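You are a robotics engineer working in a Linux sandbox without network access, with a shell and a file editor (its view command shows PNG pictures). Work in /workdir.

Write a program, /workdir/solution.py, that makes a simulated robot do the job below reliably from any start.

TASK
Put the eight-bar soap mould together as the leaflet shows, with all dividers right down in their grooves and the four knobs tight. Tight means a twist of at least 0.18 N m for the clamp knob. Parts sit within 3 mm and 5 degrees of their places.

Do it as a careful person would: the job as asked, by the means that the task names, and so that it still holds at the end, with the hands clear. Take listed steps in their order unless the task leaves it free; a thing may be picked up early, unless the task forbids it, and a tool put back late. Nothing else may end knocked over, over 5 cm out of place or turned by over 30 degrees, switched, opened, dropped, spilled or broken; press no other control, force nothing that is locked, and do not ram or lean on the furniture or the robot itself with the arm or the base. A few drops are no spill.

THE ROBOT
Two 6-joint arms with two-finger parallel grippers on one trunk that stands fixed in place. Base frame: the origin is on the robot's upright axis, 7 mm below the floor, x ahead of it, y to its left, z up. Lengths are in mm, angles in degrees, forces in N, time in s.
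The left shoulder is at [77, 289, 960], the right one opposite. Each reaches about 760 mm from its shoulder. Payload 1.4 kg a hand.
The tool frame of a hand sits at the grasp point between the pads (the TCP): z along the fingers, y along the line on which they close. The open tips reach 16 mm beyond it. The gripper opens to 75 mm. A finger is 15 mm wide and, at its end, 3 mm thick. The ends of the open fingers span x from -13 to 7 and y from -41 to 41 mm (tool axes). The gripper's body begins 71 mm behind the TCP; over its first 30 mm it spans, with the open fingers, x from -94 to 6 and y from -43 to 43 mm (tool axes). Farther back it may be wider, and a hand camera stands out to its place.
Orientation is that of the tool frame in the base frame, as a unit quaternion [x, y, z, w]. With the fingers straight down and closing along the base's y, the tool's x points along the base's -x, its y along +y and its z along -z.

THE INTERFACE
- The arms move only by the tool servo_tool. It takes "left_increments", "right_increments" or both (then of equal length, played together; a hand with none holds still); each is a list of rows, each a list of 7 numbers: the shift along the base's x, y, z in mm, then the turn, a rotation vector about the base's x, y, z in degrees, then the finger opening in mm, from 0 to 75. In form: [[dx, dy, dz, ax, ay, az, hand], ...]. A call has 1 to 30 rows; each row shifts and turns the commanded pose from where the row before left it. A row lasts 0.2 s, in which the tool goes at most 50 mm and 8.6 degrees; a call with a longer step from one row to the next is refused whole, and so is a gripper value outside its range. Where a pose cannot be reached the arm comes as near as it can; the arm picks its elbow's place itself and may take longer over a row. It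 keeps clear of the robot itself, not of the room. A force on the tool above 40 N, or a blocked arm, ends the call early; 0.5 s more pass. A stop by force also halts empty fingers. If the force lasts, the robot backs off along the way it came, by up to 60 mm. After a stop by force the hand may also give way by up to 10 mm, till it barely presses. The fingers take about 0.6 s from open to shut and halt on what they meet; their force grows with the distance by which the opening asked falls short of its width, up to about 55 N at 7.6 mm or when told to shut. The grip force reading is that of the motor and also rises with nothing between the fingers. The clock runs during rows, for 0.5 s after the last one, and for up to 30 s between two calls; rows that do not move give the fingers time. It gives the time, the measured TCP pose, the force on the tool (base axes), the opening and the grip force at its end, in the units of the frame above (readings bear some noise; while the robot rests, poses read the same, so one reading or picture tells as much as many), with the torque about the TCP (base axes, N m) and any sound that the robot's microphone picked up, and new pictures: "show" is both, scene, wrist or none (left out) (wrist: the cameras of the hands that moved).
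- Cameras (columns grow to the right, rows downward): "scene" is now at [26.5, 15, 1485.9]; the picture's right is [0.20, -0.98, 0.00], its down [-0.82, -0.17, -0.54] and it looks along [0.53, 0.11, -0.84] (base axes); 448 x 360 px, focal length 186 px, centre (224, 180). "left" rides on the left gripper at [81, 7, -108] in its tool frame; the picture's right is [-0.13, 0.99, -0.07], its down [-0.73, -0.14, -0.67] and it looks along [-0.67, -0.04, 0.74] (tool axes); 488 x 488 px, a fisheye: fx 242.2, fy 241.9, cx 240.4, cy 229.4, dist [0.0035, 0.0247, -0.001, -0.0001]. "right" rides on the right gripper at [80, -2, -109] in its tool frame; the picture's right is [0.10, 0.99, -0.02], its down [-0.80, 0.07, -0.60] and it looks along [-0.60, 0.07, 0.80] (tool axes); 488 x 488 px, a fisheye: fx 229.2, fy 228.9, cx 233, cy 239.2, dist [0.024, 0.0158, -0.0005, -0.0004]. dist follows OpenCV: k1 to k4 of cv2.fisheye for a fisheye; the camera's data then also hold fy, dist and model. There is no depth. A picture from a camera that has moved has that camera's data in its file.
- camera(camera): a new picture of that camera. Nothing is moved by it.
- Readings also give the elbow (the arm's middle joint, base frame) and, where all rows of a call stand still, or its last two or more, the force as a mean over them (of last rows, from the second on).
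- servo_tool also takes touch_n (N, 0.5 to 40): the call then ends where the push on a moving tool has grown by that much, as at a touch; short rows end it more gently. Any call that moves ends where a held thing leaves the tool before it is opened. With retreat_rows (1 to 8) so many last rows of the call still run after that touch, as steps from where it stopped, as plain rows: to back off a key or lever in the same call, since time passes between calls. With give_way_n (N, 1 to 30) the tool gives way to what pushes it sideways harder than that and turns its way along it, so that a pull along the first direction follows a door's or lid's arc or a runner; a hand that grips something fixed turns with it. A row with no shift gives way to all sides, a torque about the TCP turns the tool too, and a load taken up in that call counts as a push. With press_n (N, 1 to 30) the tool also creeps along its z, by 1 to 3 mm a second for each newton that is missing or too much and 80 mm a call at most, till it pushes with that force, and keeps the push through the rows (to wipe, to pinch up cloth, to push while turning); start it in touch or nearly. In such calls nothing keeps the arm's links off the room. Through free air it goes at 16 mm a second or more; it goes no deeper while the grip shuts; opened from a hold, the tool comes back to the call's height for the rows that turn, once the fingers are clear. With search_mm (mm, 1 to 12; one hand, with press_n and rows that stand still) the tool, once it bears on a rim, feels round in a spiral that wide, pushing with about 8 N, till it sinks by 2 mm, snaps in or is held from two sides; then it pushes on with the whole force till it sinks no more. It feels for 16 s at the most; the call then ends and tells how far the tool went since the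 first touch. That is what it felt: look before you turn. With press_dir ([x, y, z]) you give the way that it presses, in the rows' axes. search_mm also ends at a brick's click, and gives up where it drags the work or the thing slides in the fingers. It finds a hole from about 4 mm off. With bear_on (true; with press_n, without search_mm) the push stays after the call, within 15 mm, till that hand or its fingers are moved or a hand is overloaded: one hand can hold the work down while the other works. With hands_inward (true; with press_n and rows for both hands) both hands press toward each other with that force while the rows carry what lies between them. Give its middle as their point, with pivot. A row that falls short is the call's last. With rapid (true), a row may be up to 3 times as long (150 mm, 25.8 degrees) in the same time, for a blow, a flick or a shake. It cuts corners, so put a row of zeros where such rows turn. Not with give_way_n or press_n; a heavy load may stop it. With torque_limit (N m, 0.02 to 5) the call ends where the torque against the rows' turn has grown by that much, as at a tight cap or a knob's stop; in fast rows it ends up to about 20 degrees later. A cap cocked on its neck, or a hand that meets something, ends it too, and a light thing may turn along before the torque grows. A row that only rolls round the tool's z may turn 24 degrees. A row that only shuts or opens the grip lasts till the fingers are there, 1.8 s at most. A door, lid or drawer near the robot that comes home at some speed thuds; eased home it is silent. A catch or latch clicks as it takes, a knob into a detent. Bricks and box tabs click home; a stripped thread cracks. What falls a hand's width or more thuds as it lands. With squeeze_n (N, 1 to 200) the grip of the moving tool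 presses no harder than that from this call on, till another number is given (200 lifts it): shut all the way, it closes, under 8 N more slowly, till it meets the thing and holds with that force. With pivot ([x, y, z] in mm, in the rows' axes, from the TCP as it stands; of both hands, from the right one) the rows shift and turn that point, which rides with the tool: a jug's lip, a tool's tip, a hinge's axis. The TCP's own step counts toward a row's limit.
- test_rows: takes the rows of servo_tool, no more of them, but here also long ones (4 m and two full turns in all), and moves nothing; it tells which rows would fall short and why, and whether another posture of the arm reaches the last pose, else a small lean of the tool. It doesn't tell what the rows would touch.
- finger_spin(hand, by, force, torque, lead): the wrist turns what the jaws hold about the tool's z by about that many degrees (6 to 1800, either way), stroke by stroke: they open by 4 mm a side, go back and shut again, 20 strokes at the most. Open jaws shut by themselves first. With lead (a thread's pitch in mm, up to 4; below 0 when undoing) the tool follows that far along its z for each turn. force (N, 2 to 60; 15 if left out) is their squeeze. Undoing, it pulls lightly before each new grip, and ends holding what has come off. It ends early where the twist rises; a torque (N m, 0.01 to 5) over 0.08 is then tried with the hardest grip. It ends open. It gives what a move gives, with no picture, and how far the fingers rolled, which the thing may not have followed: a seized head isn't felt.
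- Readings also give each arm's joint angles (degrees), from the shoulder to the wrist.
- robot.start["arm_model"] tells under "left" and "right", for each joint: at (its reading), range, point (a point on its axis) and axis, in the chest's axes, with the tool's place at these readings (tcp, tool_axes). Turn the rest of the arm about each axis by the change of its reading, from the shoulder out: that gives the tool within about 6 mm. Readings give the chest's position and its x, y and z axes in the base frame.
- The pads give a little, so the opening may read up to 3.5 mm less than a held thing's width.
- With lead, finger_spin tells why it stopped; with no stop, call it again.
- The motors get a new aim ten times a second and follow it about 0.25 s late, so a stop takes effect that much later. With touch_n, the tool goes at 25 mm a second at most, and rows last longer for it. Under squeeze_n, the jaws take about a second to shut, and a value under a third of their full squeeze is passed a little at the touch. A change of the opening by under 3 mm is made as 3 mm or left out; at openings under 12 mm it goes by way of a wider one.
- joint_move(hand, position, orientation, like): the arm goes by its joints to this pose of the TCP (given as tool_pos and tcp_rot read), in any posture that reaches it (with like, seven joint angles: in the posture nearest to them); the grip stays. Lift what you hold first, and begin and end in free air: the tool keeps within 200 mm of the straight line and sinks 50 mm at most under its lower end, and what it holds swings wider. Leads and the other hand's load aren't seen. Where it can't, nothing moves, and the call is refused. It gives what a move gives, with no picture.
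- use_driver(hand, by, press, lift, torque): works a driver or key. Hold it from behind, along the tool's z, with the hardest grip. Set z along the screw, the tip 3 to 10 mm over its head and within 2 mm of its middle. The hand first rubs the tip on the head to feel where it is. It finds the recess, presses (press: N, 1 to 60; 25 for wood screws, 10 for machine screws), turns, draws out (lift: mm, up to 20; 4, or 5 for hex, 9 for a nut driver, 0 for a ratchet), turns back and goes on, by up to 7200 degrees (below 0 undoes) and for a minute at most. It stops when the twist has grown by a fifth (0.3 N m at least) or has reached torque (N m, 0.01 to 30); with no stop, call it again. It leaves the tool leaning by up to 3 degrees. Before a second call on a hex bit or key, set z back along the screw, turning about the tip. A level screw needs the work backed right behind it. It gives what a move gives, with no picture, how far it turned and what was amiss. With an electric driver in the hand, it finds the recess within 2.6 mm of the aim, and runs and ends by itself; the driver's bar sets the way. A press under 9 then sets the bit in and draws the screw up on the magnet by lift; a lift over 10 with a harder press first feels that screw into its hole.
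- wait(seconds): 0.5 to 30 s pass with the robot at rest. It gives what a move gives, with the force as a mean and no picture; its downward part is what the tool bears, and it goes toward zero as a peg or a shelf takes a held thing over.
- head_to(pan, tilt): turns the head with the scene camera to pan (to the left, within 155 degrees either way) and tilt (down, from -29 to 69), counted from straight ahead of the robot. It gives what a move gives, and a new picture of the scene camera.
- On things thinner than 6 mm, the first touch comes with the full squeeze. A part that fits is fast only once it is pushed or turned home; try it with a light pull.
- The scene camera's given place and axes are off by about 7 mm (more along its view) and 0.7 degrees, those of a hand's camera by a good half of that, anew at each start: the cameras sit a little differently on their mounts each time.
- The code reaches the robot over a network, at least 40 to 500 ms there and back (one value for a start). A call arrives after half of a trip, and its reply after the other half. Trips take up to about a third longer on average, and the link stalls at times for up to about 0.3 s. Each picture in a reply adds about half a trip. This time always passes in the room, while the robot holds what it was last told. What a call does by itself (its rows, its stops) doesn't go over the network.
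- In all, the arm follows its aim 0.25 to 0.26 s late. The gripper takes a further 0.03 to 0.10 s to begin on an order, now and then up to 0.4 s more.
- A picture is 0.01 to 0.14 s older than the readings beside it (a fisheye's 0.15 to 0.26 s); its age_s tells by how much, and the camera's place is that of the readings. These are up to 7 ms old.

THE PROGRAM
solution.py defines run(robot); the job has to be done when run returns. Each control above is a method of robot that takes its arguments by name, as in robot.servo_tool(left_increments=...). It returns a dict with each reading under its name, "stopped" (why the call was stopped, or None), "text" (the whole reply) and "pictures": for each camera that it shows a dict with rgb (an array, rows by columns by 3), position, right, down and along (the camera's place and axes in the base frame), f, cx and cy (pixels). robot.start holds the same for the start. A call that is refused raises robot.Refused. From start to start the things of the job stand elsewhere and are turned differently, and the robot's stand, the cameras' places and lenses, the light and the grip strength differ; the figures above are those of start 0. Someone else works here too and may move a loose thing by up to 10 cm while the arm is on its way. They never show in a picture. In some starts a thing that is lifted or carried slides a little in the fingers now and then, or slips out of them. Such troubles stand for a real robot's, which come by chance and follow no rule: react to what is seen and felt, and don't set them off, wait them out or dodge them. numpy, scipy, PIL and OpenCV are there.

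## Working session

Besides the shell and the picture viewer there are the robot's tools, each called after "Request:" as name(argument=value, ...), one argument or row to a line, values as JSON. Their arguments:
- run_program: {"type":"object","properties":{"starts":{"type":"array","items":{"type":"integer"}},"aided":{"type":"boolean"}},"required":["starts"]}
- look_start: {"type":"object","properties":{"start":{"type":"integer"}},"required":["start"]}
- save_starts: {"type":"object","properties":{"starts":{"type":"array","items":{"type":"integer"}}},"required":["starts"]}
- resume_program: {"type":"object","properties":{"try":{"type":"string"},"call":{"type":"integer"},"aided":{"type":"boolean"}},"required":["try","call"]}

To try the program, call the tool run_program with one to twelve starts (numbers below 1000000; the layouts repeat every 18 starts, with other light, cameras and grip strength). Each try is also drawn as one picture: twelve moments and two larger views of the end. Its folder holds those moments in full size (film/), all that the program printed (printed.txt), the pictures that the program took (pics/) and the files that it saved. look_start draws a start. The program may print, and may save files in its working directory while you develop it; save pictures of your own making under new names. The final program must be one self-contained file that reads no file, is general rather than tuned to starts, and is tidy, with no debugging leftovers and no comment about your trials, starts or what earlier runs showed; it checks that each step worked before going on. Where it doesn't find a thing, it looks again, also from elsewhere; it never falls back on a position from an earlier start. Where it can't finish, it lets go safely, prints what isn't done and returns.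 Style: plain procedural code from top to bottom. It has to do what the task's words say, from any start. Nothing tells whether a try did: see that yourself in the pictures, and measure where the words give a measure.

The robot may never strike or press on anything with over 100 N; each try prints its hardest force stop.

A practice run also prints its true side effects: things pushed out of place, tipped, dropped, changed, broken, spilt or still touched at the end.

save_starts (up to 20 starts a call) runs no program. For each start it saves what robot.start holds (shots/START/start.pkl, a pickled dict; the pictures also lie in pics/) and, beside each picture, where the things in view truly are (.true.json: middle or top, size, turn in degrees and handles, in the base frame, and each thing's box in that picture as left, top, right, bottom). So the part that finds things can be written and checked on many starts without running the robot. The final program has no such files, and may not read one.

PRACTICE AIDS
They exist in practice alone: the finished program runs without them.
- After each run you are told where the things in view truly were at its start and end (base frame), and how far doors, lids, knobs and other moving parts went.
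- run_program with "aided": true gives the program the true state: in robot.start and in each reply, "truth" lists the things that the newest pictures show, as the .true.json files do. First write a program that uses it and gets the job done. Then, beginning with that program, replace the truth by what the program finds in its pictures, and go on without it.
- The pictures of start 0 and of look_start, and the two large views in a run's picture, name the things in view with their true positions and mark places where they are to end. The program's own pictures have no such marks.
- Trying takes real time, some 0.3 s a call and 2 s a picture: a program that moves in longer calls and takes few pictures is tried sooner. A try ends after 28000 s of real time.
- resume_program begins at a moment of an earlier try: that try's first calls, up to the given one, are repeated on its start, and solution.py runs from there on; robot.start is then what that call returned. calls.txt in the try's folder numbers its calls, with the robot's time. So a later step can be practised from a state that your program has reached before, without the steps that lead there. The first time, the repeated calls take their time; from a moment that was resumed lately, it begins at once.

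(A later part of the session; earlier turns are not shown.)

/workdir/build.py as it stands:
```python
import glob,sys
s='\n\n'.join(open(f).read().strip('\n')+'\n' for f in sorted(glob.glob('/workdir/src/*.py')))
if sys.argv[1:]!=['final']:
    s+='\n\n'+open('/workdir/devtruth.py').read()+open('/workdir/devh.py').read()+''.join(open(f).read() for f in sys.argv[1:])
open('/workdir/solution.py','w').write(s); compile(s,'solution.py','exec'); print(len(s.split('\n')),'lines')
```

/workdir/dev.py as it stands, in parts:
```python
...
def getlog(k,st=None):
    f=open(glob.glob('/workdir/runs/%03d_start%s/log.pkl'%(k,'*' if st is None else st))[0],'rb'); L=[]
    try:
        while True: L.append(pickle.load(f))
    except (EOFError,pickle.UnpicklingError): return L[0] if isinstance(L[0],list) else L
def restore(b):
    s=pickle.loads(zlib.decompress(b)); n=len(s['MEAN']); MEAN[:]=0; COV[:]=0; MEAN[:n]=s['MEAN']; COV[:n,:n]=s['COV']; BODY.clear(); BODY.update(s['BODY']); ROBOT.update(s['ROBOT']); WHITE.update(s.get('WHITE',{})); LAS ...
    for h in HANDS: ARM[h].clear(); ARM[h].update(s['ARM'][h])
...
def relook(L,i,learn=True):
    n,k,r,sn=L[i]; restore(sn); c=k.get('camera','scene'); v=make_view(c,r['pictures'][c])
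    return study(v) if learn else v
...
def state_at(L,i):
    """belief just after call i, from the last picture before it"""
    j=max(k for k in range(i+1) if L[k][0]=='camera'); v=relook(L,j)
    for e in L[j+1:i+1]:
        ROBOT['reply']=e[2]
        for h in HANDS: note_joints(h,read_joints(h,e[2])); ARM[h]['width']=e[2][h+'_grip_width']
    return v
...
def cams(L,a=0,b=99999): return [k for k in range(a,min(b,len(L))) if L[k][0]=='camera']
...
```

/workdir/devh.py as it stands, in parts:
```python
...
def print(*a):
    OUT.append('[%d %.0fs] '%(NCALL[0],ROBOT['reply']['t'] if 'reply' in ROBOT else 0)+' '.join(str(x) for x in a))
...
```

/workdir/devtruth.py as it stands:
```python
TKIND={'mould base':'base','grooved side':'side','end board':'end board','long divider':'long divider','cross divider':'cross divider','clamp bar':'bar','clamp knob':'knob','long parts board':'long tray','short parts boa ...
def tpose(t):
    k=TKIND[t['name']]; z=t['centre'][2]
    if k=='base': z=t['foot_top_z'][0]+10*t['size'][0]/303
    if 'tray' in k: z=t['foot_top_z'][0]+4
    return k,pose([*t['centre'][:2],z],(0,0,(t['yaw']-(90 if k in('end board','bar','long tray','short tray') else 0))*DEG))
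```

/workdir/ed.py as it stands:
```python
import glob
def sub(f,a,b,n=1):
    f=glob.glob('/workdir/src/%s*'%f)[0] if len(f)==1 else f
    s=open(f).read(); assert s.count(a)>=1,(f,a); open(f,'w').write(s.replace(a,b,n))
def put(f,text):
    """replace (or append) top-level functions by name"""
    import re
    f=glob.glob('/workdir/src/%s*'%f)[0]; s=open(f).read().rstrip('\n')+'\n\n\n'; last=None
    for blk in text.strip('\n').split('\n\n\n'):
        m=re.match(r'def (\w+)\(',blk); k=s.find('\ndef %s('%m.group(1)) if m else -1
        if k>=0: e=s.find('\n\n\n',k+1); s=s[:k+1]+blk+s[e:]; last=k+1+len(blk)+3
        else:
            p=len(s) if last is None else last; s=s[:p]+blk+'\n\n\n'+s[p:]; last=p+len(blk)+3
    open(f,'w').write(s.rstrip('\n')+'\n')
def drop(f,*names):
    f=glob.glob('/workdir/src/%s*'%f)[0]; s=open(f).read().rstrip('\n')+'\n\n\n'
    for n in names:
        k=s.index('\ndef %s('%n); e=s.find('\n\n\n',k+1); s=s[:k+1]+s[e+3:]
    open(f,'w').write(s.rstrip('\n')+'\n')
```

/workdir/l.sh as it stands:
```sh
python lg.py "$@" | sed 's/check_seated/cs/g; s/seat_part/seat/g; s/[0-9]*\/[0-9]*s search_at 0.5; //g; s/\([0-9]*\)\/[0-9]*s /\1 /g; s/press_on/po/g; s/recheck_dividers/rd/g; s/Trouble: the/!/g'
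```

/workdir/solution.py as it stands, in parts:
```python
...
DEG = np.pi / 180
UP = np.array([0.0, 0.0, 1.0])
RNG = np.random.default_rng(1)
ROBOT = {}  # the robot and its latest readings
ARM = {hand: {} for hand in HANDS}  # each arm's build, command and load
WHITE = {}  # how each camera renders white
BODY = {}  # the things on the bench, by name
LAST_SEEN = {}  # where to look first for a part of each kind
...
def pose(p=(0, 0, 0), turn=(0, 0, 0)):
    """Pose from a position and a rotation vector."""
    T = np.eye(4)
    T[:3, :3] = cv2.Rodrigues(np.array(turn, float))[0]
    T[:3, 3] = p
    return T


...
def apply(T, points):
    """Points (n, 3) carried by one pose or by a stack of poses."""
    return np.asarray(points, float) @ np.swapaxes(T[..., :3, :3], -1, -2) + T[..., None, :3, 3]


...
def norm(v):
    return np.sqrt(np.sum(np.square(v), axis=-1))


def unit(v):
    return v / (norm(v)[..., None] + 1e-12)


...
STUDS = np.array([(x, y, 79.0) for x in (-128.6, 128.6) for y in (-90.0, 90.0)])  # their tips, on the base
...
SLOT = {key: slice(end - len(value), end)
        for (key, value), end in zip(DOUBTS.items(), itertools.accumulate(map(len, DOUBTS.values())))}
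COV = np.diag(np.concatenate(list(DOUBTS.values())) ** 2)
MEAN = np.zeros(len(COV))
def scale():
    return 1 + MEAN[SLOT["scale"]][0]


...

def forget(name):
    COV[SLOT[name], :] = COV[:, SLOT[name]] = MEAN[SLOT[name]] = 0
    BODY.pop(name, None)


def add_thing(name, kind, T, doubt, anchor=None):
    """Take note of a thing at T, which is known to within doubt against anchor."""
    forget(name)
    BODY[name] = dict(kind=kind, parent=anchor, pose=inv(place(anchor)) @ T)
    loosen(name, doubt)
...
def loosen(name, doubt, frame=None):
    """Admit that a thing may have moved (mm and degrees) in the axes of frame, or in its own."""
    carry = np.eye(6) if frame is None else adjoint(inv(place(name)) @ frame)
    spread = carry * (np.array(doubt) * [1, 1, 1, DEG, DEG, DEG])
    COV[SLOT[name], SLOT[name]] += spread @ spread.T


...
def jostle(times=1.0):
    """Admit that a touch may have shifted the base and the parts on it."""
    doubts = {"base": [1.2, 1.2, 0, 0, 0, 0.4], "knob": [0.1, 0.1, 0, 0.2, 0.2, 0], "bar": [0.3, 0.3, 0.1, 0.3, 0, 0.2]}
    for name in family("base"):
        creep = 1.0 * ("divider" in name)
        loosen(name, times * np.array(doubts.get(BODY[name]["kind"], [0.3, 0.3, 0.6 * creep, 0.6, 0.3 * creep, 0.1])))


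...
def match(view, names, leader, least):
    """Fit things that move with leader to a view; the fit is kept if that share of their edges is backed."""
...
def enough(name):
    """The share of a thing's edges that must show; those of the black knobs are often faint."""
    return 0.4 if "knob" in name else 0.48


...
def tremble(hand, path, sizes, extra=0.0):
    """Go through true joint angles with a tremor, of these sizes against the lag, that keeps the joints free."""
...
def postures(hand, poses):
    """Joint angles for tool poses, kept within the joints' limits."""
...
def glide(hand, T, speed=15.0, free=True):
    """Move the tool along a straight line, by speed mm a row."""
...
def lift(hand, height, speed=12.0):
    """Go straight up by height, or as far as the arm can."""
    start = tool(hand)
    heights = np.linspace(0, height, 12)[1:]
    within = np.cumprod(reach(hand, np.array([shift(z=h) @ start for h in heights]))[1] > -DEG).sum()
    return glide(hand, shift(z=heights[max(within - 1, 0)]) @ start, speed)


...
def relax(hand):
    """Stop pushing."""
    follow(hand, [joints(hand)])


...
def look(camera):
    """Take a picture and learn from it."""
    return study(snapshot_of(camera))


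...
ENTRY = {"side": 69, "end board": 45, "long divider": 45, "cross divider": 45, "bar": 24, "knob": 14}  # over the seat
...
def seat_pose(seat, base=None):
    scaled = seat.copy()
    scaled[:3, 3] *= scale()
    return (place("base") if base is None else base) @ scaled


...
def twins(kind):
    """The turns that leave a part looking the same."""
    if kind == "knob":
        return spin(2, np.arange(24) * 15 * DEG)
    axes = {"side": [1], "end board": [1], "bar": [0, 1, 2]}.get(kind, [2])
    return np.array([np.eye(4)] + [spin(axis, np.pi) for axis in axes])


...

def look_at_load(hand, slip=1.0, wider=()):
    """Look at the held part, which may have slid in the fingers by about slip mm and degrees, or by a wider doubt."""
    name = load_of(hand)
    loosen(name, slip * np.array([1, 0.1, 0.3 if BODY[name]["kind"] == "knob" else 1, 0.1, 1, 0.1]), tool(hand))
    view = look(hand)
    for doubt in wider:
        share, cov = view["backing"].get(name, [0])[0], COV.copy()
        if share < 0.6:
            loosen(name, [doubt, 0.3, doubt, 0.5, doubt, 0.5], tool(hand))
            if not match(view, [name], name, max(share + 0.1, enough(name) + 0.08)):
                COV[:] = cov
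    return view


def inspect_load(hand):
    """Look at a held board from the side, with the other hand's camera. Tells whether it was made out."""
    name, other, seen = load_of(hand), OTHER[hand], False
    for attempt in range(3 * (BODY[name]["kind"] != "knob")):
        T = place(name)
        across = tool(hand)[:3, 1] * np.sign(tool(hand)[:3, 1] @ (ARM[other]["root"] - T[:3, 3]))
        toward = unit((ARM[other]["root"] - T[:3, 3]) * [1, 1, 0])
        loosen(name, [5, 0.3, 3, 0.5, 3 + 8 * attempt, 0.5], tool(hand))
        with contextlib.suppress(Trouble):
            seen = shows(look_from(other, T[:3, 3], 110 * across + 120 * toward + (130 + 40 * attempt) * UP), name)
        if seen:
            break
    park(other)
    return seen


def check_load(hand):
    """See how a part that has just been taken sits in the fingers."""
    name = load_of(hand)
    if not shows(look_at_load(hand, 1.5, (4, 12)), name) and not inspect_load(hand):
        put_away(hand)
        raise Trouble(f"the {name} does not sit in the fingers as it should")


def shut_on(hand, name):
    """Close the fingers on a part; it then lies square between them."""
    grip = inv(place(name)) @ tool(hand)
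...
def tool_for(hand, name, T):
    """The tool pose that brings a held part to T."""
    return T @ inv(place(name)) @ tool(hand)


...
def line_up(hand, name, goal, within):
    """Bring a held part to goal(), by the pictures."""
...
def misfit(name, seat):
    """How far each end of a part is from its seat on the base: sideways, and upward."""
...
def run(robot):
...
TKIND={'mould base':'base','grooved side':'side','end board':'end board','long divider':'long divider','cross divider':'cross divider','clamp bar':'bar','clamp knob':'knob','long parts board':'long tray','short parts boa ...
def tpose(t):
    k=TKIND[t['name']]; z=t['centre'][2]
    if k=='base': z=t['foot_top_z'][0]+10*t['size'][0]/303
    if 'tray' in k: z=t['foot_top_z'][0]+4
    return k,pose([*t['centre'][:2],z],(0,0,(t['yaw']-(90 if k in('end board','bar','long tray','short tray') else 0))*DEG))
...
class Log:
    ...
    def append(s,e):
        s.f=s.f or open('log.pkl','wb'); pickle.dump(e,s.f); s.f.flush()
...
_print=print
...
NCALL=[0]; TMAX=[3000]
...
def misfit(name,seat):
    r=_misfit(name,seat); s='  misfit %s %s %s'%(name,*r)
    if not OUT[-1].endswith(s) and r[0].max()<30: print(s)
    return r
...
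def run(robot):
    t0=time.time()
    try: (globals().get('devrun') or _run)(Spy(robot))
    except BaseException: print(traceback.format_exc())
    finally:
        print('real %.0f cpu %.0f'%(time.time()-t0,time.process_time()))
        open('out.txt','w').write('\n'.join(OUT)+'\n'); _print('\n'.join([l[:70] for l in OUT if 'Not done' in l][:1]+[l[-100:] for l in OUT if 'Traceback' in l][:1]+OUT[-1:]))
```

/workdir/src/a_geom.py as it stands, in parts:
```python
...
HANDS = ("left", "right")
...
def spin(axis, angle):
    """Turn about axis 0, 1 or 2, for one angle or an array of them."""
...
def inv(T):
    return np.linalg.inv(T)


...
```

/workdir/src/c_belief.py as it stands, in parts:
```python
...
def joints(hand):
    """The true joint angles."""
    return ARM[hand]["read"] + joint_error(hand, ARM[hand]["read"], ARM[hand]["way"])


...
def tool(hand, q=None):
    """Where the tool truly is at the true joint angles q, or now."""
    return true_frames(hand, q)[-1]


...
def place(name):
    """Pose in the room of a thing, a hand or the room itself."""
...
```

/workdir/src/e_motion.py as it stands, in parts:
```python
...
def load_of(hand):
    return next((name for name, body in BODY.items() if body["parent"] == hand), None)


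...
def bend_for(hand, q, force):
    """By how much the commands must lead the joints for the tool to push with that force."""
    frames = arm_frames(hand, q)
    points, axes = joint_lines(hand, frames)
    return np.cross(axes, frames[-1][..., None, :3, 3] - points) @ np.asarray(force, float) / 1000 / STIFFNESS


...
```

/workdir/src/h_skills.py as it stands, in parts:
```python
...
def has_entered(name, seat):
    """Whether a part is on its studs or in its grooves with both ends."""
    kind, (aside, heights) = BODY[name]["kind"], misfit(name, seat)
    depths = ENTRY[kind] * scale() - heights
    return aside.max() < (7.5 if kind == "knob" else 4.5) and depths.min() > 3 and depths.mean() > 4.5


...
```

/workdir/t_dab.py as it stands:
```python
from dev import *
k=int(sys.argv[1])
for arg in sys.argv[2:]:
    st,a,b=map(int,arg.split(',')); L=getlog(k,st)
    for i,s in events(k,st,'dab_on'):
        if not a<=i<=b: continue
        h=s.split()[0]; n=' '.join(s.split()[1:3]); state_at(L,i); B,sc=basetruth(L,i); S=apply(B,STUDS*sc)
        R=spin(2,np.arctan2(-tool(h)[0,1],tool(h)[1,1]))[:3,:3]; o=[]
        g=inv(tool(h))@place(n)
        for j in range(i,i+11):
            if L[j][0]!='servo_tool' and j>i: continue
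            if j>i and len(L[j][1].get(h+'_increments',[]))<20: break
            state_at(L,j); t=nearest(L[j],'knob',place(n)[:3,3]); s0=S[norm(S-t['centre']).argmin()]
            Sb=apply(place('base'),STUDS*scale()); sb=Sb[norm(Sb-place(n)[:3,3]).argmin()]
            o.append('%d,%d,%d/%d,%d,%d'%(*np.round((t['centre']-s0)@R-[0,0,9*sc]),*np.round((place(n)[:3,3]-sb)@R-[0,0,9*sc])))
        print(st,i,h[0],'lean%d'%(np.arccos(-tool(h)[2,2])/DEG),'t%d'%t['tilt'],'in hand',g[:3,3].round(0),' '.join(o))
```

```bash
cd /workdir && python t_dab.py 16 34,0,1130 20,0,9999 24,0,9999 27,0,9999 2>&1 | cut -c1-200
```

```text
34 685 r lean2 t3 in hand [ 0.  0. 12.] 1,1,6/2,1,6 0,0,-6/1,1,-5
34 787 l lean4 t4 in hand [ 0.  0. 14.] 1,-1,7/1,-1,6 0,0,-6/-1,0,-6
34 896 r lean31 t2 in hand [8. 0. 8.] -2,-1,5/0,0,5 -1,-1,-6/1,0,-6
34 1049 l lean40 t0 in hand [7. 0. 6.] 1,-1,5/-1,1,5 8,0,1/6,0,0 0,-1,-1/-1,1,-1 9,-1,1/6,0,1 5,1,1/3,2,0 6,-3,1/4,-3,0 3,2,1/1,2,0 8,-3,1/6,0,0 4,-2,1/1,0,0 7,1,1/5,1,0
34 1064 l lean43 t1 in hand [7. 0. 5.] 4,-2,4/0,0,4 8,-3,1/4,0,0 0,-1,-2/-4,-1,-2 10,1,-1/7,0,-2 5,5,1/1,2,0 6,-5,1/2,-4,1 4,2,1/0,1,0 10,-4,-1/6,-4,-2 2,-4,1/-1,-3,0 11,2,-1/7,1,-1
34 1077 l lean44 t1 in hand [8. 0. 4.] 4,0,8/0,1,8 10,0,1/5,1,0 6,-1,1/1,0,1 9,-2,1/5,-1,0 7,1,1/2,0,0 7,-2,1/3,0,1 6,2,1/1,0,0 10,-2,0/5,0,0 5,-2,1/0,0,0 8,1,1/4,1,1
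34 1093 l lean47 t0 in hand [8. 0. 2.] 5,0,7/0,0,7 10,1,-2/4,0,-2 6,-1,1/0,1,1 11,-1,-3/5,1,-3 9,3,1/3,3,0 10,-3,0/4,-2,-1 7,2,1/1,1,1 11,-3,-1/5,-1,-2 5,-3,1/0,-1,0 11,3,-2/6,4,-2
34 1113 l lean48 t0 in hand [9. 0. 1.] 5,0,5/-1,1,4 10,1,0/3,1,-1 8,-1,1/0,1,1 12,1,-1/5,1,-1 11,2,0/3,2,0 10,-3,0/3,-1,0 8,0,1/1,0,1 12,-3,-1/5,0,-1 9,-2,1/2,-1,0 11,2,-1/4,2,-1
34 1128 l lean52 t2 in hand [11.  0.  0.] 7,0,6/-1,1,5 11,-1,-3/2,0,-4 8,-1,1/-2,-1,-1 17,1,2/8,-1,0 10,3,-2/1,3,-3 10,-5,-1/2,-5,-2 8,2,1/-1,1,-1 15,-5,2/7,-3,0 8,-4,1/-1,-3,0 15,2,1/6,1,0
20 570 r lean2 t5 in hand [-1.  0. 11.] -1,1,6/-1,0,5 0,2,-3/0,0,-4 -1,3,1/-2,2,0 5,2,1/3,2,0 2,6,1/2,5,0 2,-1,1/0,-1,0 -2,4,1/-1,3,0 4,1,1/2,1,0 -1,1,-3/0,0,-4 3,5,1/2,4,0
20 585 r lean3 t5 in hand [-1.  0. 10.] 0,2,8/0,1,7 -1,1,-6/-1,0,-6
20 676 r lean0 t0 in hand [-1.  0. 11.] -1,0,7/0,1,6 0,0,-7/1,0,-7 0,0,-7/0,-1,-8
20 834 r lean12 t4 in hand [ 2.  0. 12.] 2,1,5/1,0,7 3,1,1/1,0,1 -2,0,-3/-2,1,-3 4,0,1/3,1,2 1,5,1/0,3,1 1,-1,1/1,1,2 1,3,1/0,2,2 3,-1,1/3,0,2 -2,-1,-5/-3,0,-4 5,4,1/4,2,2
20 850 r lean13 t5 in hand [ 3.  0. 11.] 2,1,5/1,0,7 5,-2,1/3,-1,1 -2,-1,-3/-3,-1,-2 9,-1,-4/8,-1,-3 1,4,1/1,3,1 4,-5,1/3,-3,2 1,5,1/-1,4,1 6,-3,1/5,-1,2 1,-3,1/-1,-3,1 8,4,-4/6,3,-3
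20 863 r lean14 t4 in hand [ 3.  0. 11.] 2,1,5/0,0,6 4,2,1/3,1,1 4,0,1/2,1,2 7,-2,1/6,-1,3 4,2,1/3,1,2 2,-1,1/1,-1,1 4,1,1/2,0,2 5,0,1/4,-1,2 3,-2,1/1,-1,2 6,2,1/5,0,2
20 878 r lean14 t4 in hand [ 3.  0. 11.] 1,2,4/0,0,5 8,4,-4/6,1,-2 1,0,1/-1,1,2 9,-1,-4/7,1,-2 5,2,1/3,3,1 4,-4,1/2,-3,1 1,3,1/-1,2,2 6,-3,1/5,-1,2 1,-4,1/-1,-2,1 5,2,1/3,2,2
20 897 r lean14 t0 in hand [ 3.  0. 11.] 1,1,4/-1,0,5 3,-2,1/2,-1,2 -1,1,-7/-3,-1,-5
20 1078 r lean40 t0 in hand [8. 0. 6.] 3,-1,4/0,-1,2 9,3,0/6,2,-1 0,0,0/-2,0,-1 8,2,1/6,2,1 6,5,1/3,3,0 6,-2,1/2,0,0 5,2,1/2,1,0 10,-1,1/6,0,0 5,-2,1/1,-1,-1 9,3,0/6,2,0
20 1092 r lean42 t0 in hand [8. 0. 5.] 4,0,7/0,0,7 10,-2,-3/6,0,-3 1,0,0/-2,-2,-1 10,-1,-4/6,1,-3 6,5,1/2,3,-1 8,-5,1/2,-4,0 5,5,1/1,4,0 9,-3,0/5,-3,-1 4,-3,1/1,-4,0 10,4,-1/6,4,-1
20 1107 r lean43 t1 in hand [8. 0. 4.] 6,-1,8/1,0,8 7,1,1/3,1,0 6,-1,1/1,0,0 9,0,1/5,1,1 9,0,1/4,1,0 8,-1,1/3,1,0 5,2,0/0,1,-1 10,-4,0/4,-1,0 7,-1,0/2,-1,-1 8,1,0/4,0,0
20 1122 r lean45 t1 in hand [9. 0. 3.] 5,-2,7/-1,0,6 10,2,-1/4,1,-1 2,-1,0/-3,0,0 11,-3,-2/5,1,-2 9,4,0/3,4,-1 9,-5,1/2,-2,-1 7,1,1/1,1,0 10,-3,1/4,0,1 6,-4,1/-1,-2,-1 10,2,-3/5,3,-3
20 1142 r lean47 t1 in hand [9. 0. 2.] 5,0,7/0,-1,6 11,-1,0/4,1,-1 6,0,1/0,-1,0 11,0,0/5,1,0 9,4,0/3,3,-1 9,-3,1/2,-2,-1 7,1,1/1,0,-1 10,-5,-2/3,-3,-2 7,-4,1/1,-3,0 12,0,0/7,-1,0
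20 1156 r lean52 t4 in hand [11.  0.  2.] 8,0,7/-1,1,5 12,0,-1/4,1,-2 5,1,1/-3,0,-2 17,-1,0/9,1,-2 10,4,0/2,3,-2 8,-6,-3/0,-3,-6
24 456 r lean0 t0 in hand [ 0.  0. 12.] 1,2,7/0,1,6 2,1,-7/0,-1,-7 2,1,-7/1,-2,-8
24 610 r lean14 t0 in hand [ 4.  0. 11.] 2,0,8/1,0,6 1,1,-7/0,0,-8
24 749 r lean34 t1 in hand [7. 0. 7.] 1,1,4/0,0,6 8,5,-3/7,2,-2 4,1,1/2,2,2 9,3,-2/7,3,0 5,5,1/3,3,2 6,0,1/4,1,1 5,4,1/4,1,1 8,-2,1/6,0,2 5,-2,1/3,-1,2 8,3,1/6,1,2
24 765 r lean35 t1 in hand [7. 0. 6.] 2,1,6/0,0,7 9,2,-2/6,0,0 3,2,1/1,0,2 9,2,-1/7,1,0 6,7,1/3,4,2 7,-2,1/5,-3,2 3,5,1/1,2,1 10,-2,-3/7,-2,-2 3,-2,1/1,-2,1 8,5,-2/6,4,0
24 779 r lean36 t0 in hand [ 7. -0.  5.] 4,2,5/1,2,6 8,0,1/5,2,1 5,1,1/2,-1,2 9,3,1/6,-1,2 9,4,-1/6,1,0 7,0,1/4,0,2 5,2,1/3,1,2 6,0,1/3,0,2 4,-1,1/1,-1,1 7,2,0/4,0,1
24 793 r lean39 t1 in hand [ 8. -0.  4.] 2,1,4/-1,0,5 8,2,1/4,0,1 6,2,1/1,0,2 9,2,-2/6,0,0 9,4,0/5,3,1 8,-3,1/4,-2,1 6,4,1/2,3,2 10,-1,0/7,-1,2 5,-1,1/1,-1,2 9,4,-3/5,3,-1
24 813 r lean40 t1 in hand [ 9. -0.  3.] 4,1,2/-1,0,4 8,5,-4/4,1,-2 7,1,1/2,2,2 11,2,-1/5,3,1 8,5,0/3,3,1 10,-2,0/4,-2,1 7,4,1/2,2,1 9,-1,1/4,1,2 8,0,1/3,1,1 9,4,-2/4,4,0
24 828 r lean41 t1 in hand [ 9. -0.  3.] 5,1,4/0,1,6 9,4,-5/4,1,-4 5,1,1/-1,2,2 13,1,-5/7,2,-4 9,7,-2/4,6,-1 8,-4,-2/3,-2,-1 5,5,1/-1,3,2 10,-3,-3/4,-1,-1 5,-3,1/0,-2,2 10,4,-4/5,3,-3
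24 843 r lean42 t1 in hand [ 9. -0.  2.] 6,1,4/1,1,6 10,1,-5/4,1,-4 8,1,1/2,-1,2 9,1,-2/4,-1,-1 10,3,-1/5,0,-1 9,-1,1/4,0,1 7,2,1/1,0,2 12,-3,0/6,-1,1 9,-2,0/3,-1,1 11,2,-2/5,-1,-1
24 857 r lean42 t1 in hand [10. -0.  1.] 6,1,6/0,-1,8 9,3,-6/3,0,-4 7,1,1/0,2,1 10,1,-5/4,1,-3 8,6,0/2,4,1 9,-4,-2/2,-2,-1 7,1,1/1,2,2 11,-2,-3/5,-1,-1 6,-1,1/0,-1,2 9,3,-5/4,1,-3
24 903 r lean42 t0 in hand [ 9. -0.  6.] 3,1,5/0,2,6 9,4,0/6,3,1 4,1,1/1,1,1 8,1,1/6,2,1 6,5,1/4,2,1 5,-1,1/2,0,1 4,4,1/1,2,1 8,0,1/5,2,1 4,0,1/2,0,1 8,3,1/6,3,2
24 918 r lean43 t1 in hand [10. -0.  5.] 3,2,3/0,0,5 9,1,-4/5,2,-3 2,3,1/0,-1,1 11,1,-1/7,1,-1 7,5,-1/4,4,-1 9,-4,-1/4,-2,-1 3,6,1/1,3,1 9,-1,-3/5,-2,-3 3,-3,1/-1,-4,1 10,4,-3/8,1,-1
24 931 r lean44 t0 in hand [10. -0.  5.] 3,2,6/-1,0,7 9,-1,-4/4,0,-3 4,3,1/1,-1,1 9,1,-2/6,0,-1 8,5,0/5,1,0 7,0,1/3,-1,0 6,2,1/2,-1,1 9,1,0/5,0,0 6,0,1/2,-1,0 9,3,1/5,0,1
24 945 r lean46 t0 in hand [11. -0.  4.] 4,0,4/0,-1,4 9,3,-4/5,1,-4 4,1,1/0,-1,0 11,1,-3/6,2,-3 8,5,1/4,1,1 8,-2,0/3,-2,0 4,4,1/-1,1,1 10,-1,-2/6,-1,-2 7,0,1/2,-2,0 9,4,-3/5,1,-2
24 964 r lean47 t0 in hand [11. -0.  3.] 6,0,6/1,-1,6 10,2,-3/5,1,-3 5,2,1/0,0,1 10,2,-1/4,1,-1 7,5,-2/3,2,-2 9,-1,0/3,0,0 5,5,1/1,1,0 9,0,-3/4,-1,-2 6,1,1/1,-1,1 9,4,-2/4,3,-1
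24 979 r lean48 t0 in hand [12. -0.  3.] 5,2,5/0,-1,6 8,3,0/3,0,1 3,3,1/-2,0,0 10,2,-4/4,1,-3 6,8,-3/2,4,-3 7,-2,1/1,-2,1 6,7,0/1,3,0 9,-1,-4/3,-2,-4 4,-1,1/-1,-3,0 11,5,-2/6,2,-1
24 992 r lean49 t0 in hand [12. -0.  2.] 5,2,6/0,0,6 9,3,-6/4,1,-5
24 1053 r lean32 t0 in hand [6. 0. 7.] 0,2,6/0,1,6 -2,0,-7/-1,0,-6
27 482 r lean2 t0 in hand [-0.  0.  9.] -1,0,7/-1,0,7 0,1,-6/1,0,-7
27 596 l lean33 t0 in hand [7. 0. 8.] 1,0,6/0,0,6 0,1,-6/0,-1,-7
27 721 l lean40 t1 in hand [6. 0. 7.] 3,-2,6/0,2,6 6,-1,1/4,2,1 1,-1,-1/-1,-1,-2 8,-1,0/5,1,1 5,2,1/3,2,0 5,-3,0/2,-1,-1 0,0,-2/-1,-1,-2 8,-3,0/4,1,1 5,-3,0/1,-1,-1 7,1,1/5,2,1
27 736 l lean42 t1 in hand [7. 0. 6.] 2,-1,4/-1,-1,4 8,-1,1/4,1,1 0,-1,-3/-3,-2,-3 12,-1,-2/8,3,0 7,5,1/4,5,0 6,-5,1/1,-2,0 2,4,1/0,3,1 9,-4,0/6,-1,1 3,-4,1/-1,-4,0 10,2,0/7,3,1
27 750 l lean44 t1 in hand [7. 0. 5.] 4,-2,8/0,0,8 8,1,1/5,1,1 5,1,1/1,2,0 8,-1,1/4,2,2 8,2,1/3,2,1 8,-4,1/3,0,0 5,1,1/1,2,0 8,-1,1/3,3,1 5,-2,1/1,0,-1 11,1,-1/6,3,0
27 764 l lean45 t1 in hand [9. 0. 3.] 5,-1,6/-1,0,6 10,-3,-5/3,2,-5
27 816 r lean40 t0 in hand [7. 0. 7.] 0,-1,9/-1,-1,8 -1,-1,-6/-1,-1,-6
```

```bash
cd /workdir && sed -n '1p;1042,1050p' runs/016_start34/calls.txt | cut -c1-100; cat > t_c.py <<'E'
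from dev import *
for st,i in ((34,1049),(24,749),(20,834),(20,570)):
    L=getlog(16,st); state_at(L,i); h=[h for h in HANDS if load_of(h)][0]; q=joints(h); n=load_of(h)
    R=spin(2,np.arctan2(-tool(h)[0,1],tool(h)[1,1]))[:3,:3]
    g=inv(tool(h))@place(n)
    C=np.array([((tool(h,q+bend_for(h,q,R[:,k]*.1))@g)[:3,3]-place(n)[:3,3])@R*10 for k in range(3)])
    print(st,i,h,place(n)[:3,3],[j for j in cams(L,i-12,i+1)]); print(C, 'slide/mm',C[0,2]/C[2,2],'sink/N',1/np.linalg.inv(C)[2,2])
E
python t_c.py; ./l.sh 16 34 1030 1052 lemn
```

```text
1 3.1 s servo_tool
1042 2487.7 s camera
1043 2491.2 s servo_tool
1044 2494.2 s servo_tool
1045 2494.5 s camera
1046 2498.2 s servo_tool
1047 2501.3 s servo_tool
1048 2504.3 s servo_tool
1049 2504.7 s camera
1050 2512.0 s servo_tool
34 1049 left [632.58 118.4  834.08] [1040, 1042, 1045, 1049]
[[ 5.45  0.    4.29]
 [-0.    7.39 -0.1 ]
 [ 4.51 -0.1   7.14]] slide/mm 0.6012820965114527 sink/N 3.582097212372697
24 749 right [403.16 162.59 840.6 ] [738, 743, 745, 748]
[[ 5.88 -0.03  3.69]
 [-0.04  7.02  0.17]
 [ 3.91  0.17  6.1 ]] slide/mm 0.6048711059367176 sink/N 3.6409066722302685
20 834 right [228.18 130.67 839.78] [826, 830, 833]
[[ 6.91  0.    1.57]
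 [-0.    5.61  0.06]
 [ 1.67  0.06  3.3 ]] slide/mm 0.4763796175762229 sink/N 2.9157920484669777
20 570 right [430.55 -89.18 835.08] [559, 561, 565, 567, 570]
[[ 5.54  0.89  0.  ]
 [ 0.9   6.52  1.13]
 [-0.02  1.19  2.84]] slide/mm 0.0010350036581732826 sink/N 2.6304330802653126

    #1031 r bae:0.67/242 si1:0.78/152 ba1:0.77/151 ba2:0.69/64 lor:0.65/69 si2:0.79/146 cr2:0.78/98 cr3:0.82/125 kn2:0.88/74 cr1:0.86/66 kn4:0.59/74
1031 take K4 l
    #1034 l bae:0.64/161 si1:0.83/124 ba1:0.87/132 ba2:0.61/158 lor:0.81/106 si2:0.84/162 cr2:0.91/88 cr3:0.93/121 kn1:0.60/73 cr1:0.79/85 kn4:0.81/74
    #1036 l bae:0.60/199 si1:0.81/112 ba1:0.81/142 ba2:0.62/170 lor:0.72/92 si2:0.79/110 cr2:0.67/78 cr3:0.85/88 cr1:0.49/82 kn4:0.81/75
    #1040 l bae:0.61/171 si1:0.87/127 ba1:0.88/144 ba2:0.59/158 lor:0.77/105 si2:0.82/160 cr2:0.91/88 cr3:0.90/126 kn1:0.75/73 cr1:0.51/85 kn4:0.72/39 held [-0.4 -0. 9.1 0.1 -39.1 0.2] w30.2
1040 seat l K4
    #1042 l ba2:0.71/181 en1:0.86/87 kn4:0.90/41 held [0.3 -0. 9.1 0.1 -39.4 0.2] w30.2
    #1045 l si1:0.96/79 ba2:0.72/166 en1:0.69/75 cr1:0.88/67 kn4:0.88/40 held [0.8 -0. 8.9 0.1 -39.5 0.2] w30.2
    #1049 l bae:0.62/63 ba2:0.86/166 en1:0.83/78 cr1:0.91/68 kn4:0.93/41 held [1.2 -0. 8.8 0.2 -39.7 0.1] w30.2
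1049 dab_on l K4 2.8 f
    #1051 l ba2:0.77/159 en1:0.88/74 kn4:0.95/41 held [1.6 -0.1 8.7 0.2 -40.2 0.1] w30.2 m[5.6 5.6] [14.9 14.9] m[1. 1.] [13.1 13.1]
```

```bash
cd /workdir && cat > e2.py <<'E'
from ed import *
put('h','''def look_at_load(hand, slip=1.0, wider=()):
    """Look at the held part, which may have slid in the fingers by about slip mm and degrees, or by a wider doubt."""
    name, frame, ways = load_of(hand), tool(hand), np.array([1, 0.1, 1, 0.1, 1, 0.1])
    if BODY[name]["kind"] == "knob":  # a picture does not tell its distance, so it may shift only across the view
        frame, ways[1:3] = frame @ spin(1, -33 * DEG), (0.3, 0)
        pin(name)
    loosen(name, slip * ways, frame)
    view = look(hand)
    for doubt in wider:
        share, cov = view["backing"].get(name, [0])[0], COV.copy()
        if share < 0.6:
            loosen(name, np.where(ways == 1, doubt, 4 * ways), frame)
            if not match(view, [name], name, max(share + 0.1, enough(name) + 0.08)):
                COV[:] = cov
    return view


def has_entered(name, seat):
    """Whether a part is on its studs or in its grooves with both ends."""
    kind, (aside, heights) = BODY[name]["kind"], misfit(name, seat)
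    depths = ENTRY[kind] * scale() - heights
    return aside.max() < (6.0 if kind == "knob" else 4.5) and depths.min() > 3 and depths.mean() > 4.5


def dab_on(hand, name, T, size, force=2.5, rows=29):
    """Let a knob bear on its stud's tip at T and circle by up to size mm. Tells whether it has sunk onto the stud."""
    seat, k = BODY[name]["seat"], np.arange(rows)
    radii, phases = np.interp(k, (5, rows - 6, rows - 2), (0, size, 0)), 0.6 * k + RNG.uniform(0, 2 * np.pi)
    steps = np.c_[radii * np.cos(phases), radii * np.sin(phases), np.interp(k, (0, 3), (3, 0))]
    path = postures(hand, [tool_for(hand, name, pose(step) @ T) for step in steps])
    push = bend_for(hand, path, -force * UP) * np.interp(k, (2, 7), (0, 1))[:, None]
    tremble(hand, path, 1.3 * np.minimum((rows - k) / 4, 1), push)
    return has_entered(name, seat) and stays_on(hand, name)


def stays_on(hand, name):
    """Whether a held knob stands a light tug away from the stud, as one beside the stud does not."""
    seat, path = BODY[name]["seat"], np.tile(joints(hand), (8, 1))
    away = unit((place(name) - seat_pose(seat))[:3, 3] * [1, 1, 0])
    tremble(hand, path, np.linspace(1.5, 0.6, 8), bend_for(hand, path, 1.5 * away - UP))
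    return has_entered(name, seat)''')
put('c','''def forget(name):
    pin(name)
    MEAN[SLOT[name]] = 0
    BODY.pop(name, None)


def pin(name):
    """Take a thing's pose on its parent as known."""
    COV[SLOT[name], :] = COV[:, SLOT[name]] = 0''')
E
python e2.py
cat > mkres.py <<'E'
# mkres.py run start call extra.py : builds solution.py that goes on from that (camera) call
from dev import *
import base64,subprocess
k,st,i=map(int,sys.argv[1:4]); L=getlog(k,st); assert L[i][0]=='camera',cams(L,i-8,i+8); relook(L,i)
b=zlib.compress(pickle.dumps(dict(MEAN=MEAN,COV=COV,BODY=BODY,ARM=ARM,WHITE=WHITE,LAST_SEEN=LAST_SEEN,ROBOT={k:v for k,v in ROBOT.items() if k not in('robot','reply','views')})))
open('tmp/state.py','w').write('import base64\ndef resume(robot):\n    restore(base64.b64decode(%r)); ROBOT.update(robot=robot,reply=robot.start); NCALL[0]=%d; TMAX[0]=9000\n'%(base64.b64encode(b),i))
subprocess.run(['python','build.py','tmp/state.py',*sys.argv[4:]])
E
cat > x5.py <<'E'
def devrun(robot):
    resume(robot); h=[h for h in HANDS if load_of(h)][0]; n=load_of(h); seat=BODY[n]['seat']; entry=14*scale()
    g=seat_pose(seat)@twins('knob'); on=inv(place('base'))@g[np.einsum('nij,ij->n',g[:,:3,:3],place(n)[:3,:3]).argmax()]
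    R=spin(2,np.arctan2(-tool(h)[0,1],tool(h)[1,1]))[:3,:3]; B={}
    def tr():
        T=ROBOT['reply']['truth']
        for t in T:
            if t['name']=='mould base': B['s']=t['size'][0]/303; B['S']=apply(tpose(t)[1],STUDS*B['s'])
        t=min((t for t in T if TKIND.get(t['name'])=='knob'),key=lambda t:norm(t['centre']-place(n)[:3,3]))
        s=B['S'][norm(B['S']-t['centre']).argmin()]
        return '%d,%d,%d/%d,%d,%d'%(*np.round((t['centre']-s)@R-[0,0,9*B['s']]),*np.round((place(n)-place('base')@on)[:3,3]@R-[0,0,entry]))
    global stays_on
    so=stays_on; o=[]
    def stays_on(*a):
        o.append(tr()); return so(*a)
    for size,force,rows in ((3.5,2.5,29),(3.5,3.5,29),(6,2.5,58)):
        for err in ((0,0),(3,0),(-3,0),(0,3),(5,2),(-5,-2))+(((11,0),) if size==3.5 else ()):
            over=lambda z: pose(R@[*err,z])@place('base')@on
            glide(h,tool_for(h,n,over(entry+8)),8); line_up(h,n,lambda:over(entry+6),1.3); o[:]=[tr()]
            r=dab_on(h,n,over(entry),size,force,rows); o.append(tr()); jostle()
            _print(size,force,err,*o,int(r),'l%d'%(np.arccos(-tool(h)[2,2])/DEG))
            relax(h); lift(h,14,5)
E
python mkres.py 16 34 1045 x5.py
```

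```text
2689 lines
```

Request:
resume_program(
  try="016_start34",
  call=1045,
  aided=true,
)

```text
start 34: the program ran to its end; ended at 3034 s after 194 calls; force stops 0; side effects: bm knob3 is still touched; picture: runs/017_start34/film.png
truly, at the start (base frame, mm): mould base middle [477.0, 84.0, 782.0], turned 173.0 degrees; grooved side middle [506.0, 397.0, 768.0], turned -171.0 degrees; clamp bar middle [510.0, 531.0, 750.0], turned 93.0 degrees; grooved side middle [502.0, 347.0, 768.0], turned -170.0 degrees; clamp bar middle [512.0, 478.0, 750.0], turned 96.0 degrees; long divider middle [514.0, 434.0, 767.0], turned -168.0 degrees; end board middle [505.0, -109.0, 768.0], turned 82.0 degrees; end board middle [499.0, -153.0, 768.0], turned 82.0 degrees; cross divider middle [490.0, -178.0, 767.0], turned 169.0 degrees; cross divider middle [488.0, -260.0, 767.0], turned 165.0 degrees; cross divider middle [478.0, -301.0, 767.0], turned 175.0 degrees; clamp knob middle [377.0, -66.0, 754.0], turned 172.0 degrees; clamp knob middle [383.0, -128.0, 754.0], turned -38.0 degrees; clamp knob middle [343.0, -215.0, 754.0], turned -178.0 degrees; clamp knob middle [357.0, -272.0, 754.0], turned 101.0 degrees; short parts board middle [462.0, -191.0, 748.0], turned -98.0 degrees
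truly, at the end (base frame, mm): mould base middle [446.0, 112.0, 784.0], turned -178.0 degrees; grooved side middle [449.0, 20.0, 780.0], turned 2.0 degrees; clamp bar middle [576.0, 114.0, 811.0], turned -178.0 degrees; grooved side middle [443.0, 204.0, 784.0], turned -178.0 degrees; clamp bar middle [314.0, 107.0, 810.0], turned -178.0 degrees; long divider middle [446.0, 111.0, 782.0], turned -178.0 degrees; end board middle [562.0, 115.0, 782.0], turned -178.0 degrees; cross divider middle [502.0, 113.0, 782.0], turned -88.0 degrees; cross divider middle [390.0, 110.0, 782.0], turned -88.0 degrees; cross divider middle [446.0, 112.0, 782.0], turned -88.0 degrees; clamp knob middle [312.0, 199.0, 827.0], turned -70.0 degrees; clamp knob middle [317.0, 15.0, 823.0], turned 56.0 degrees; clamp knob middle [580.0, 23.0, 823.0], turned -135.0 degrees; clamp knob middle [574.0, 207.0, 833.0], turned 76.0 degrees; soap mould leaflet middle [793.0, 90.0, 869.0], turned -90.0 degrees; long parts board middle [514.0, 435.0, 748.0], turned -87.0 degrees
3.5 2.5 (0, 0) 1,-1,5/0,1,5 -1,0,-7/-2,1,-8 -1,0,-7/-3,3,-8 1 l37
3.5 2.5 (3, 0) 4,-3,7/2,0,6 2,-2,1/0,-1,0 0 l38
3.5 2.5 (-3, 0) -3,-1,6/-4,0,6 0,0,-7/-2,-1,-8 0,0,-7/-3,-2,-8 1 l38
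3.5 2.5 (0, 3) 2,3,7/1,2,6 0,0,-7/-3,2,-8 0,0,-7/-3,3,-8 1 l37
3.5 2.5 (5, 2) 4,3,5/4,1,4 6,4,1/5,3,0 0 l38
3.5 2.5 (-5, -2) -4,-2,4/-4,-3,4 -3,-4,1/-5,-3,0 0 l38
3.5 2.5 (11, 0) 13,2,9/12,1,9 10,2,-6/9,1,-6 0 l38
3.5 3.5 (0, 0) 2,1,7/0,0,7 -1,1,-7/-3,0,-8 -1,1,-7/-3,0,-8 1 l38
3.5 3.5 (3, 0) 4,2,5/3,1,5 1,4,1/0,1,0 0 l38
3.5 3.5 (-3, 0) -1,1,9/-2,-1,9 0,-1,-7/-4,0,-8 0,-1,-7/-3,0,-8 1 l39
3.5 3.5 (0, 3) 0,0,-7/-4,1,-7 1,-1,-7/-4,3,-8 1,-1,-7/-4,4,-8 1 l37
3.5 3.5 (5, 2) 0,-1,-7/-3,0,-7 0,-1,-7/-4,1,-8 0,-1,-7/-4,2,-8 1 l35
3.5 3.5 (-5, -2) 0,-2,0/-9,4,-3 1,-1,-7/-9,6,-9 0 l37
3.5 3.5 (11, 0) 0,0,-7/-3,-1,-8 0,0,-7/-2,-1,-9 0,0,-7/-3,-1,-9 1 l34
6 2.5 (0, 0) 0,-2,-4/-6,1,-6 -1,-1,-7/-7,3,-9 0 l36
6 2.5 (3, 0) -1,0,-5/-5,1,-7 -1,1,-7/-5,1,-9 -1,0,-7/-6,2,-9 0 l35
6 2.5 (-3, 0) -3,0,0/-7,2,-4 -1,0,-7/-9,6,-10 0 l36
6 2.5 (0, 3) 0,-2,-4/-8,2,-5 -1,0,-7/-10,5,-8 0 l35
6 2.5 (5, 2) 0,0,-6/-6,1,-7 -1,-1,-7/-6,1,-9 0 l34
6 2.5 (-5, -2) -1,-1,7/-8,0,1 -1,-2,-4/-10,5,-8 0 l36
[1239 3034s] real 2014 cpu 20
```

```bash
cd /workdir && cat > e2.py <<'E'
from ed import *
sub('h','(6.0 if kind == "knob" else 4.5)','(7.5 if kind == "knob" else 4.5)')
sub('h','1.5 * away - UP','1.5 * away')
sub('x5.py',"((3.5,2.5,29),(3.5,3.5,29),(6,2.5,58))","((5.5,2.0,29),(6,2.0,58),(5.5,1.3,29))")
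sub('x5.py',"if size==3.5 else","if force==1.3 else")
sub('x5.py',"            relax(h); lift(h,14,5)","""            m=place(n)[:3,3]; T=tool(h)
            tremble(h,postures(h,[pose(m+z*UP)@spin(2,a*DEG*r)@pose(-m)@T for z,a in zip(np.linspace(0,15,20),np.interp(range(20),(0,9,19),(0,14,0)))]),np.full(20,1.3))""")
E
python e2.py; python mkres.py 16 34 1045 x5.py
```

```text
2690 lines
```

Request:
resume_program(
  try="016_start34",
  call=1045,
  aided=true,
)

```text
start 34: the program ran to its end; ended at 2986 s after 145 calls; force stops 0; side effects: bm knob3 is still touched; picture: runs/018_start34/film.png
truly, at the start (base frame, mm): mould base middle [477.0, 84.0, 782.0], turned 173.0 degrees; grooved side middle [506.0, 397.0, 768.0], turned -171.0 degrees; clamp bar middle [510.0, 531.0, 750.0], turned 93.0 degrees; grooved side middle [502.0, 347.0, 768.0], turned -170.0 degrees; clamp bar middle [512.0, 478.0, 750.0], turned 96.0 degrees; long divider middle [514.0, 434.0, 767.0], turned -168.0 degrees; end board middle [505.0, -109.0, 768.0], turned 82.0 degrees; end board middle [499.0, -153.0, 768.0], turned 82.0 degrees; cross divider middle [490.0, -178.0, 767.0], turned 169.0 degrees; cross divider middle [488.0, -260.0, 767.0], turned 165.0 degrees; cross divider middle [478.0, -301.0, 767.0], turned 175.0 degrees; clamp knob middle [377.0, -66.0, 754.0], turned 172.0 degrees; clamp knob middle [383.0, -128.0, 754.0], turned -38.0 degrees; clamp knob middle [343.0, -215.0, 754.0], turned -178.0 degrees; clamp knob middle [357.0, -272.0, 754.0], turned 101.0 degrees; short parts board middle [462.0, -191.0, 748.0], turned -98.0 degrees
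truly, at the end (base frame, mm): mould base middle [474.0, 77.0, 782.0], turned 166.0 degrees; grooved side middle [452.0, -13.0, 780.0], turned -14.0 degrees; clamp bar middle [600.0, 46.0, 808.0], turned 166.0 degrees; grooved side middle [496.0, 167.0, 780.0], turned 166.0 degrees; clamp bar middle [346.0, 108.0, 808.0], turned 166.0 degrees; long divider middle [473.0, 77.0, 780.0], turned 166.0 degrees; end board middle [586.0, 49.0, 780.0], turned 166.0 degrees; cross divider middle [528.0, 63.0, 780.0], turned -104.0 degrees; cross divider middle [420.0, 90.0, 780.0], turned -104.0 degrees; cross divider middle [474.0, 77.0, 780.0], turned -104.0 degrees; clamp knob middle [368.0, 198.0, 823.0], turned -85.0 degrees; clamp knob middle [324.0, 19.0, 823.0], turned 40.0 degrees; clamp knob middle [579.0, -43.0, 823.0], turned -151.0 degrees; clamp knob middle [642.0, 131.0, 853.0], turned 60.0 degrees; soap mould leaflet middle [793.0, 90.0, 869.0], turned -90.0 degrees; long parts board middle [514.0, 435.0, 748.0], turned -87.0 degrees
5.5 2.0 (0, 0) 1,0,4/-1,1,4 -1,0,-7/-2,0,-7 -1,0,-7/-2,1,-7 1 l37
5.5 2.0 (3, 0) -1,0,-7/-3,1,-7 -1,0,-7/-4,0,-7 -1,0,-7/-4,0,-7 1 l36
5.5 2.0 (-3, 0) 1,-1,9/-2,-1,9 -1,0,-7/-4,1,-7 -1,0,-7/-4,1,-7 1 l37
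5.5 2.0 (0, 3) 3,3,5/1,2,5 6,3,1/3,3,0 0 l38
5.5 2.0 (5, 2) 8,2,5/6,2,5 7,1,1/4,1,0 0 l38
5.5 2.0 (-5, -2) -3,-2,10/-5,-3,10 -1,1,-7/-4,-1,-7 -1,1,-7/-4,-2,-8 1 l39
6 2.0 (0, 0) 3,2,6/0,1,6 1,-2,1/-1,-3,0 0 l38
6 2.0 (3, 0) 5,2,4/2,1,4 9,5,-6/6,2,-6 16,7,0/13,4,-1 0 l40
6 2.0 (-3, 0) 1,1,6/-2,0,6 0,0,-7/-5,-1,-7 0,0,-7/-5,-1,-7 1 l38
6 2.0 (0, 3) 4,2,5/-1,4,6 0,0,-7/-5,1,-7 0,0,-7/-5,0,-7 1 l37
6 2.0 (5, 2) -1,-1,-7/-5,1,-6 -1,-1,-7/-5,1,-7 0,0,-7/-5,1,-7 1 l36
6 2.0 (-5, -2) 1,-2,9/-4,-3,9 -1,0,-7/-6,-1,-7 -1,1,-7/-6,-1,-7 1 l37
5.5 1.3 (0, 0) 4,1,8/1,-1,7 5,1,1/2,0,0 0 l38
5.5 1.3 (3, 0) 7,1,8/4,-1,8 9,1,-6/6,0,-6 17,2,1/13,1,1 0 l40
5.5 1.3 (-3, 0) -1,0,7/-4,-1,7 -2,2,0/-5,1,0 0 l38
5.5 1.3 (0, 3) 3,4,4/0,4,4 0,1,0/-3,1,-1 0 l37
5.5 1.3 (5, 2) 7,5,6/5,3,6 7,7,-6/5,4,-5 14,13,-1/11,11,-2 0 l40
5.5 1.3 (-5, -2) -2,-1,5/-4,-2,5 -1,1,-7/-5,-1,-8 -1,1,-7/-5,-1,-8 1 l38
5.5 1.3 (11, 0) 13,1,4/11,-1,4 10,3,-5/7,0,-5 18,2,1/15,-2,1 0 l40
[1190 2985s] real 1278 cpu 12
```

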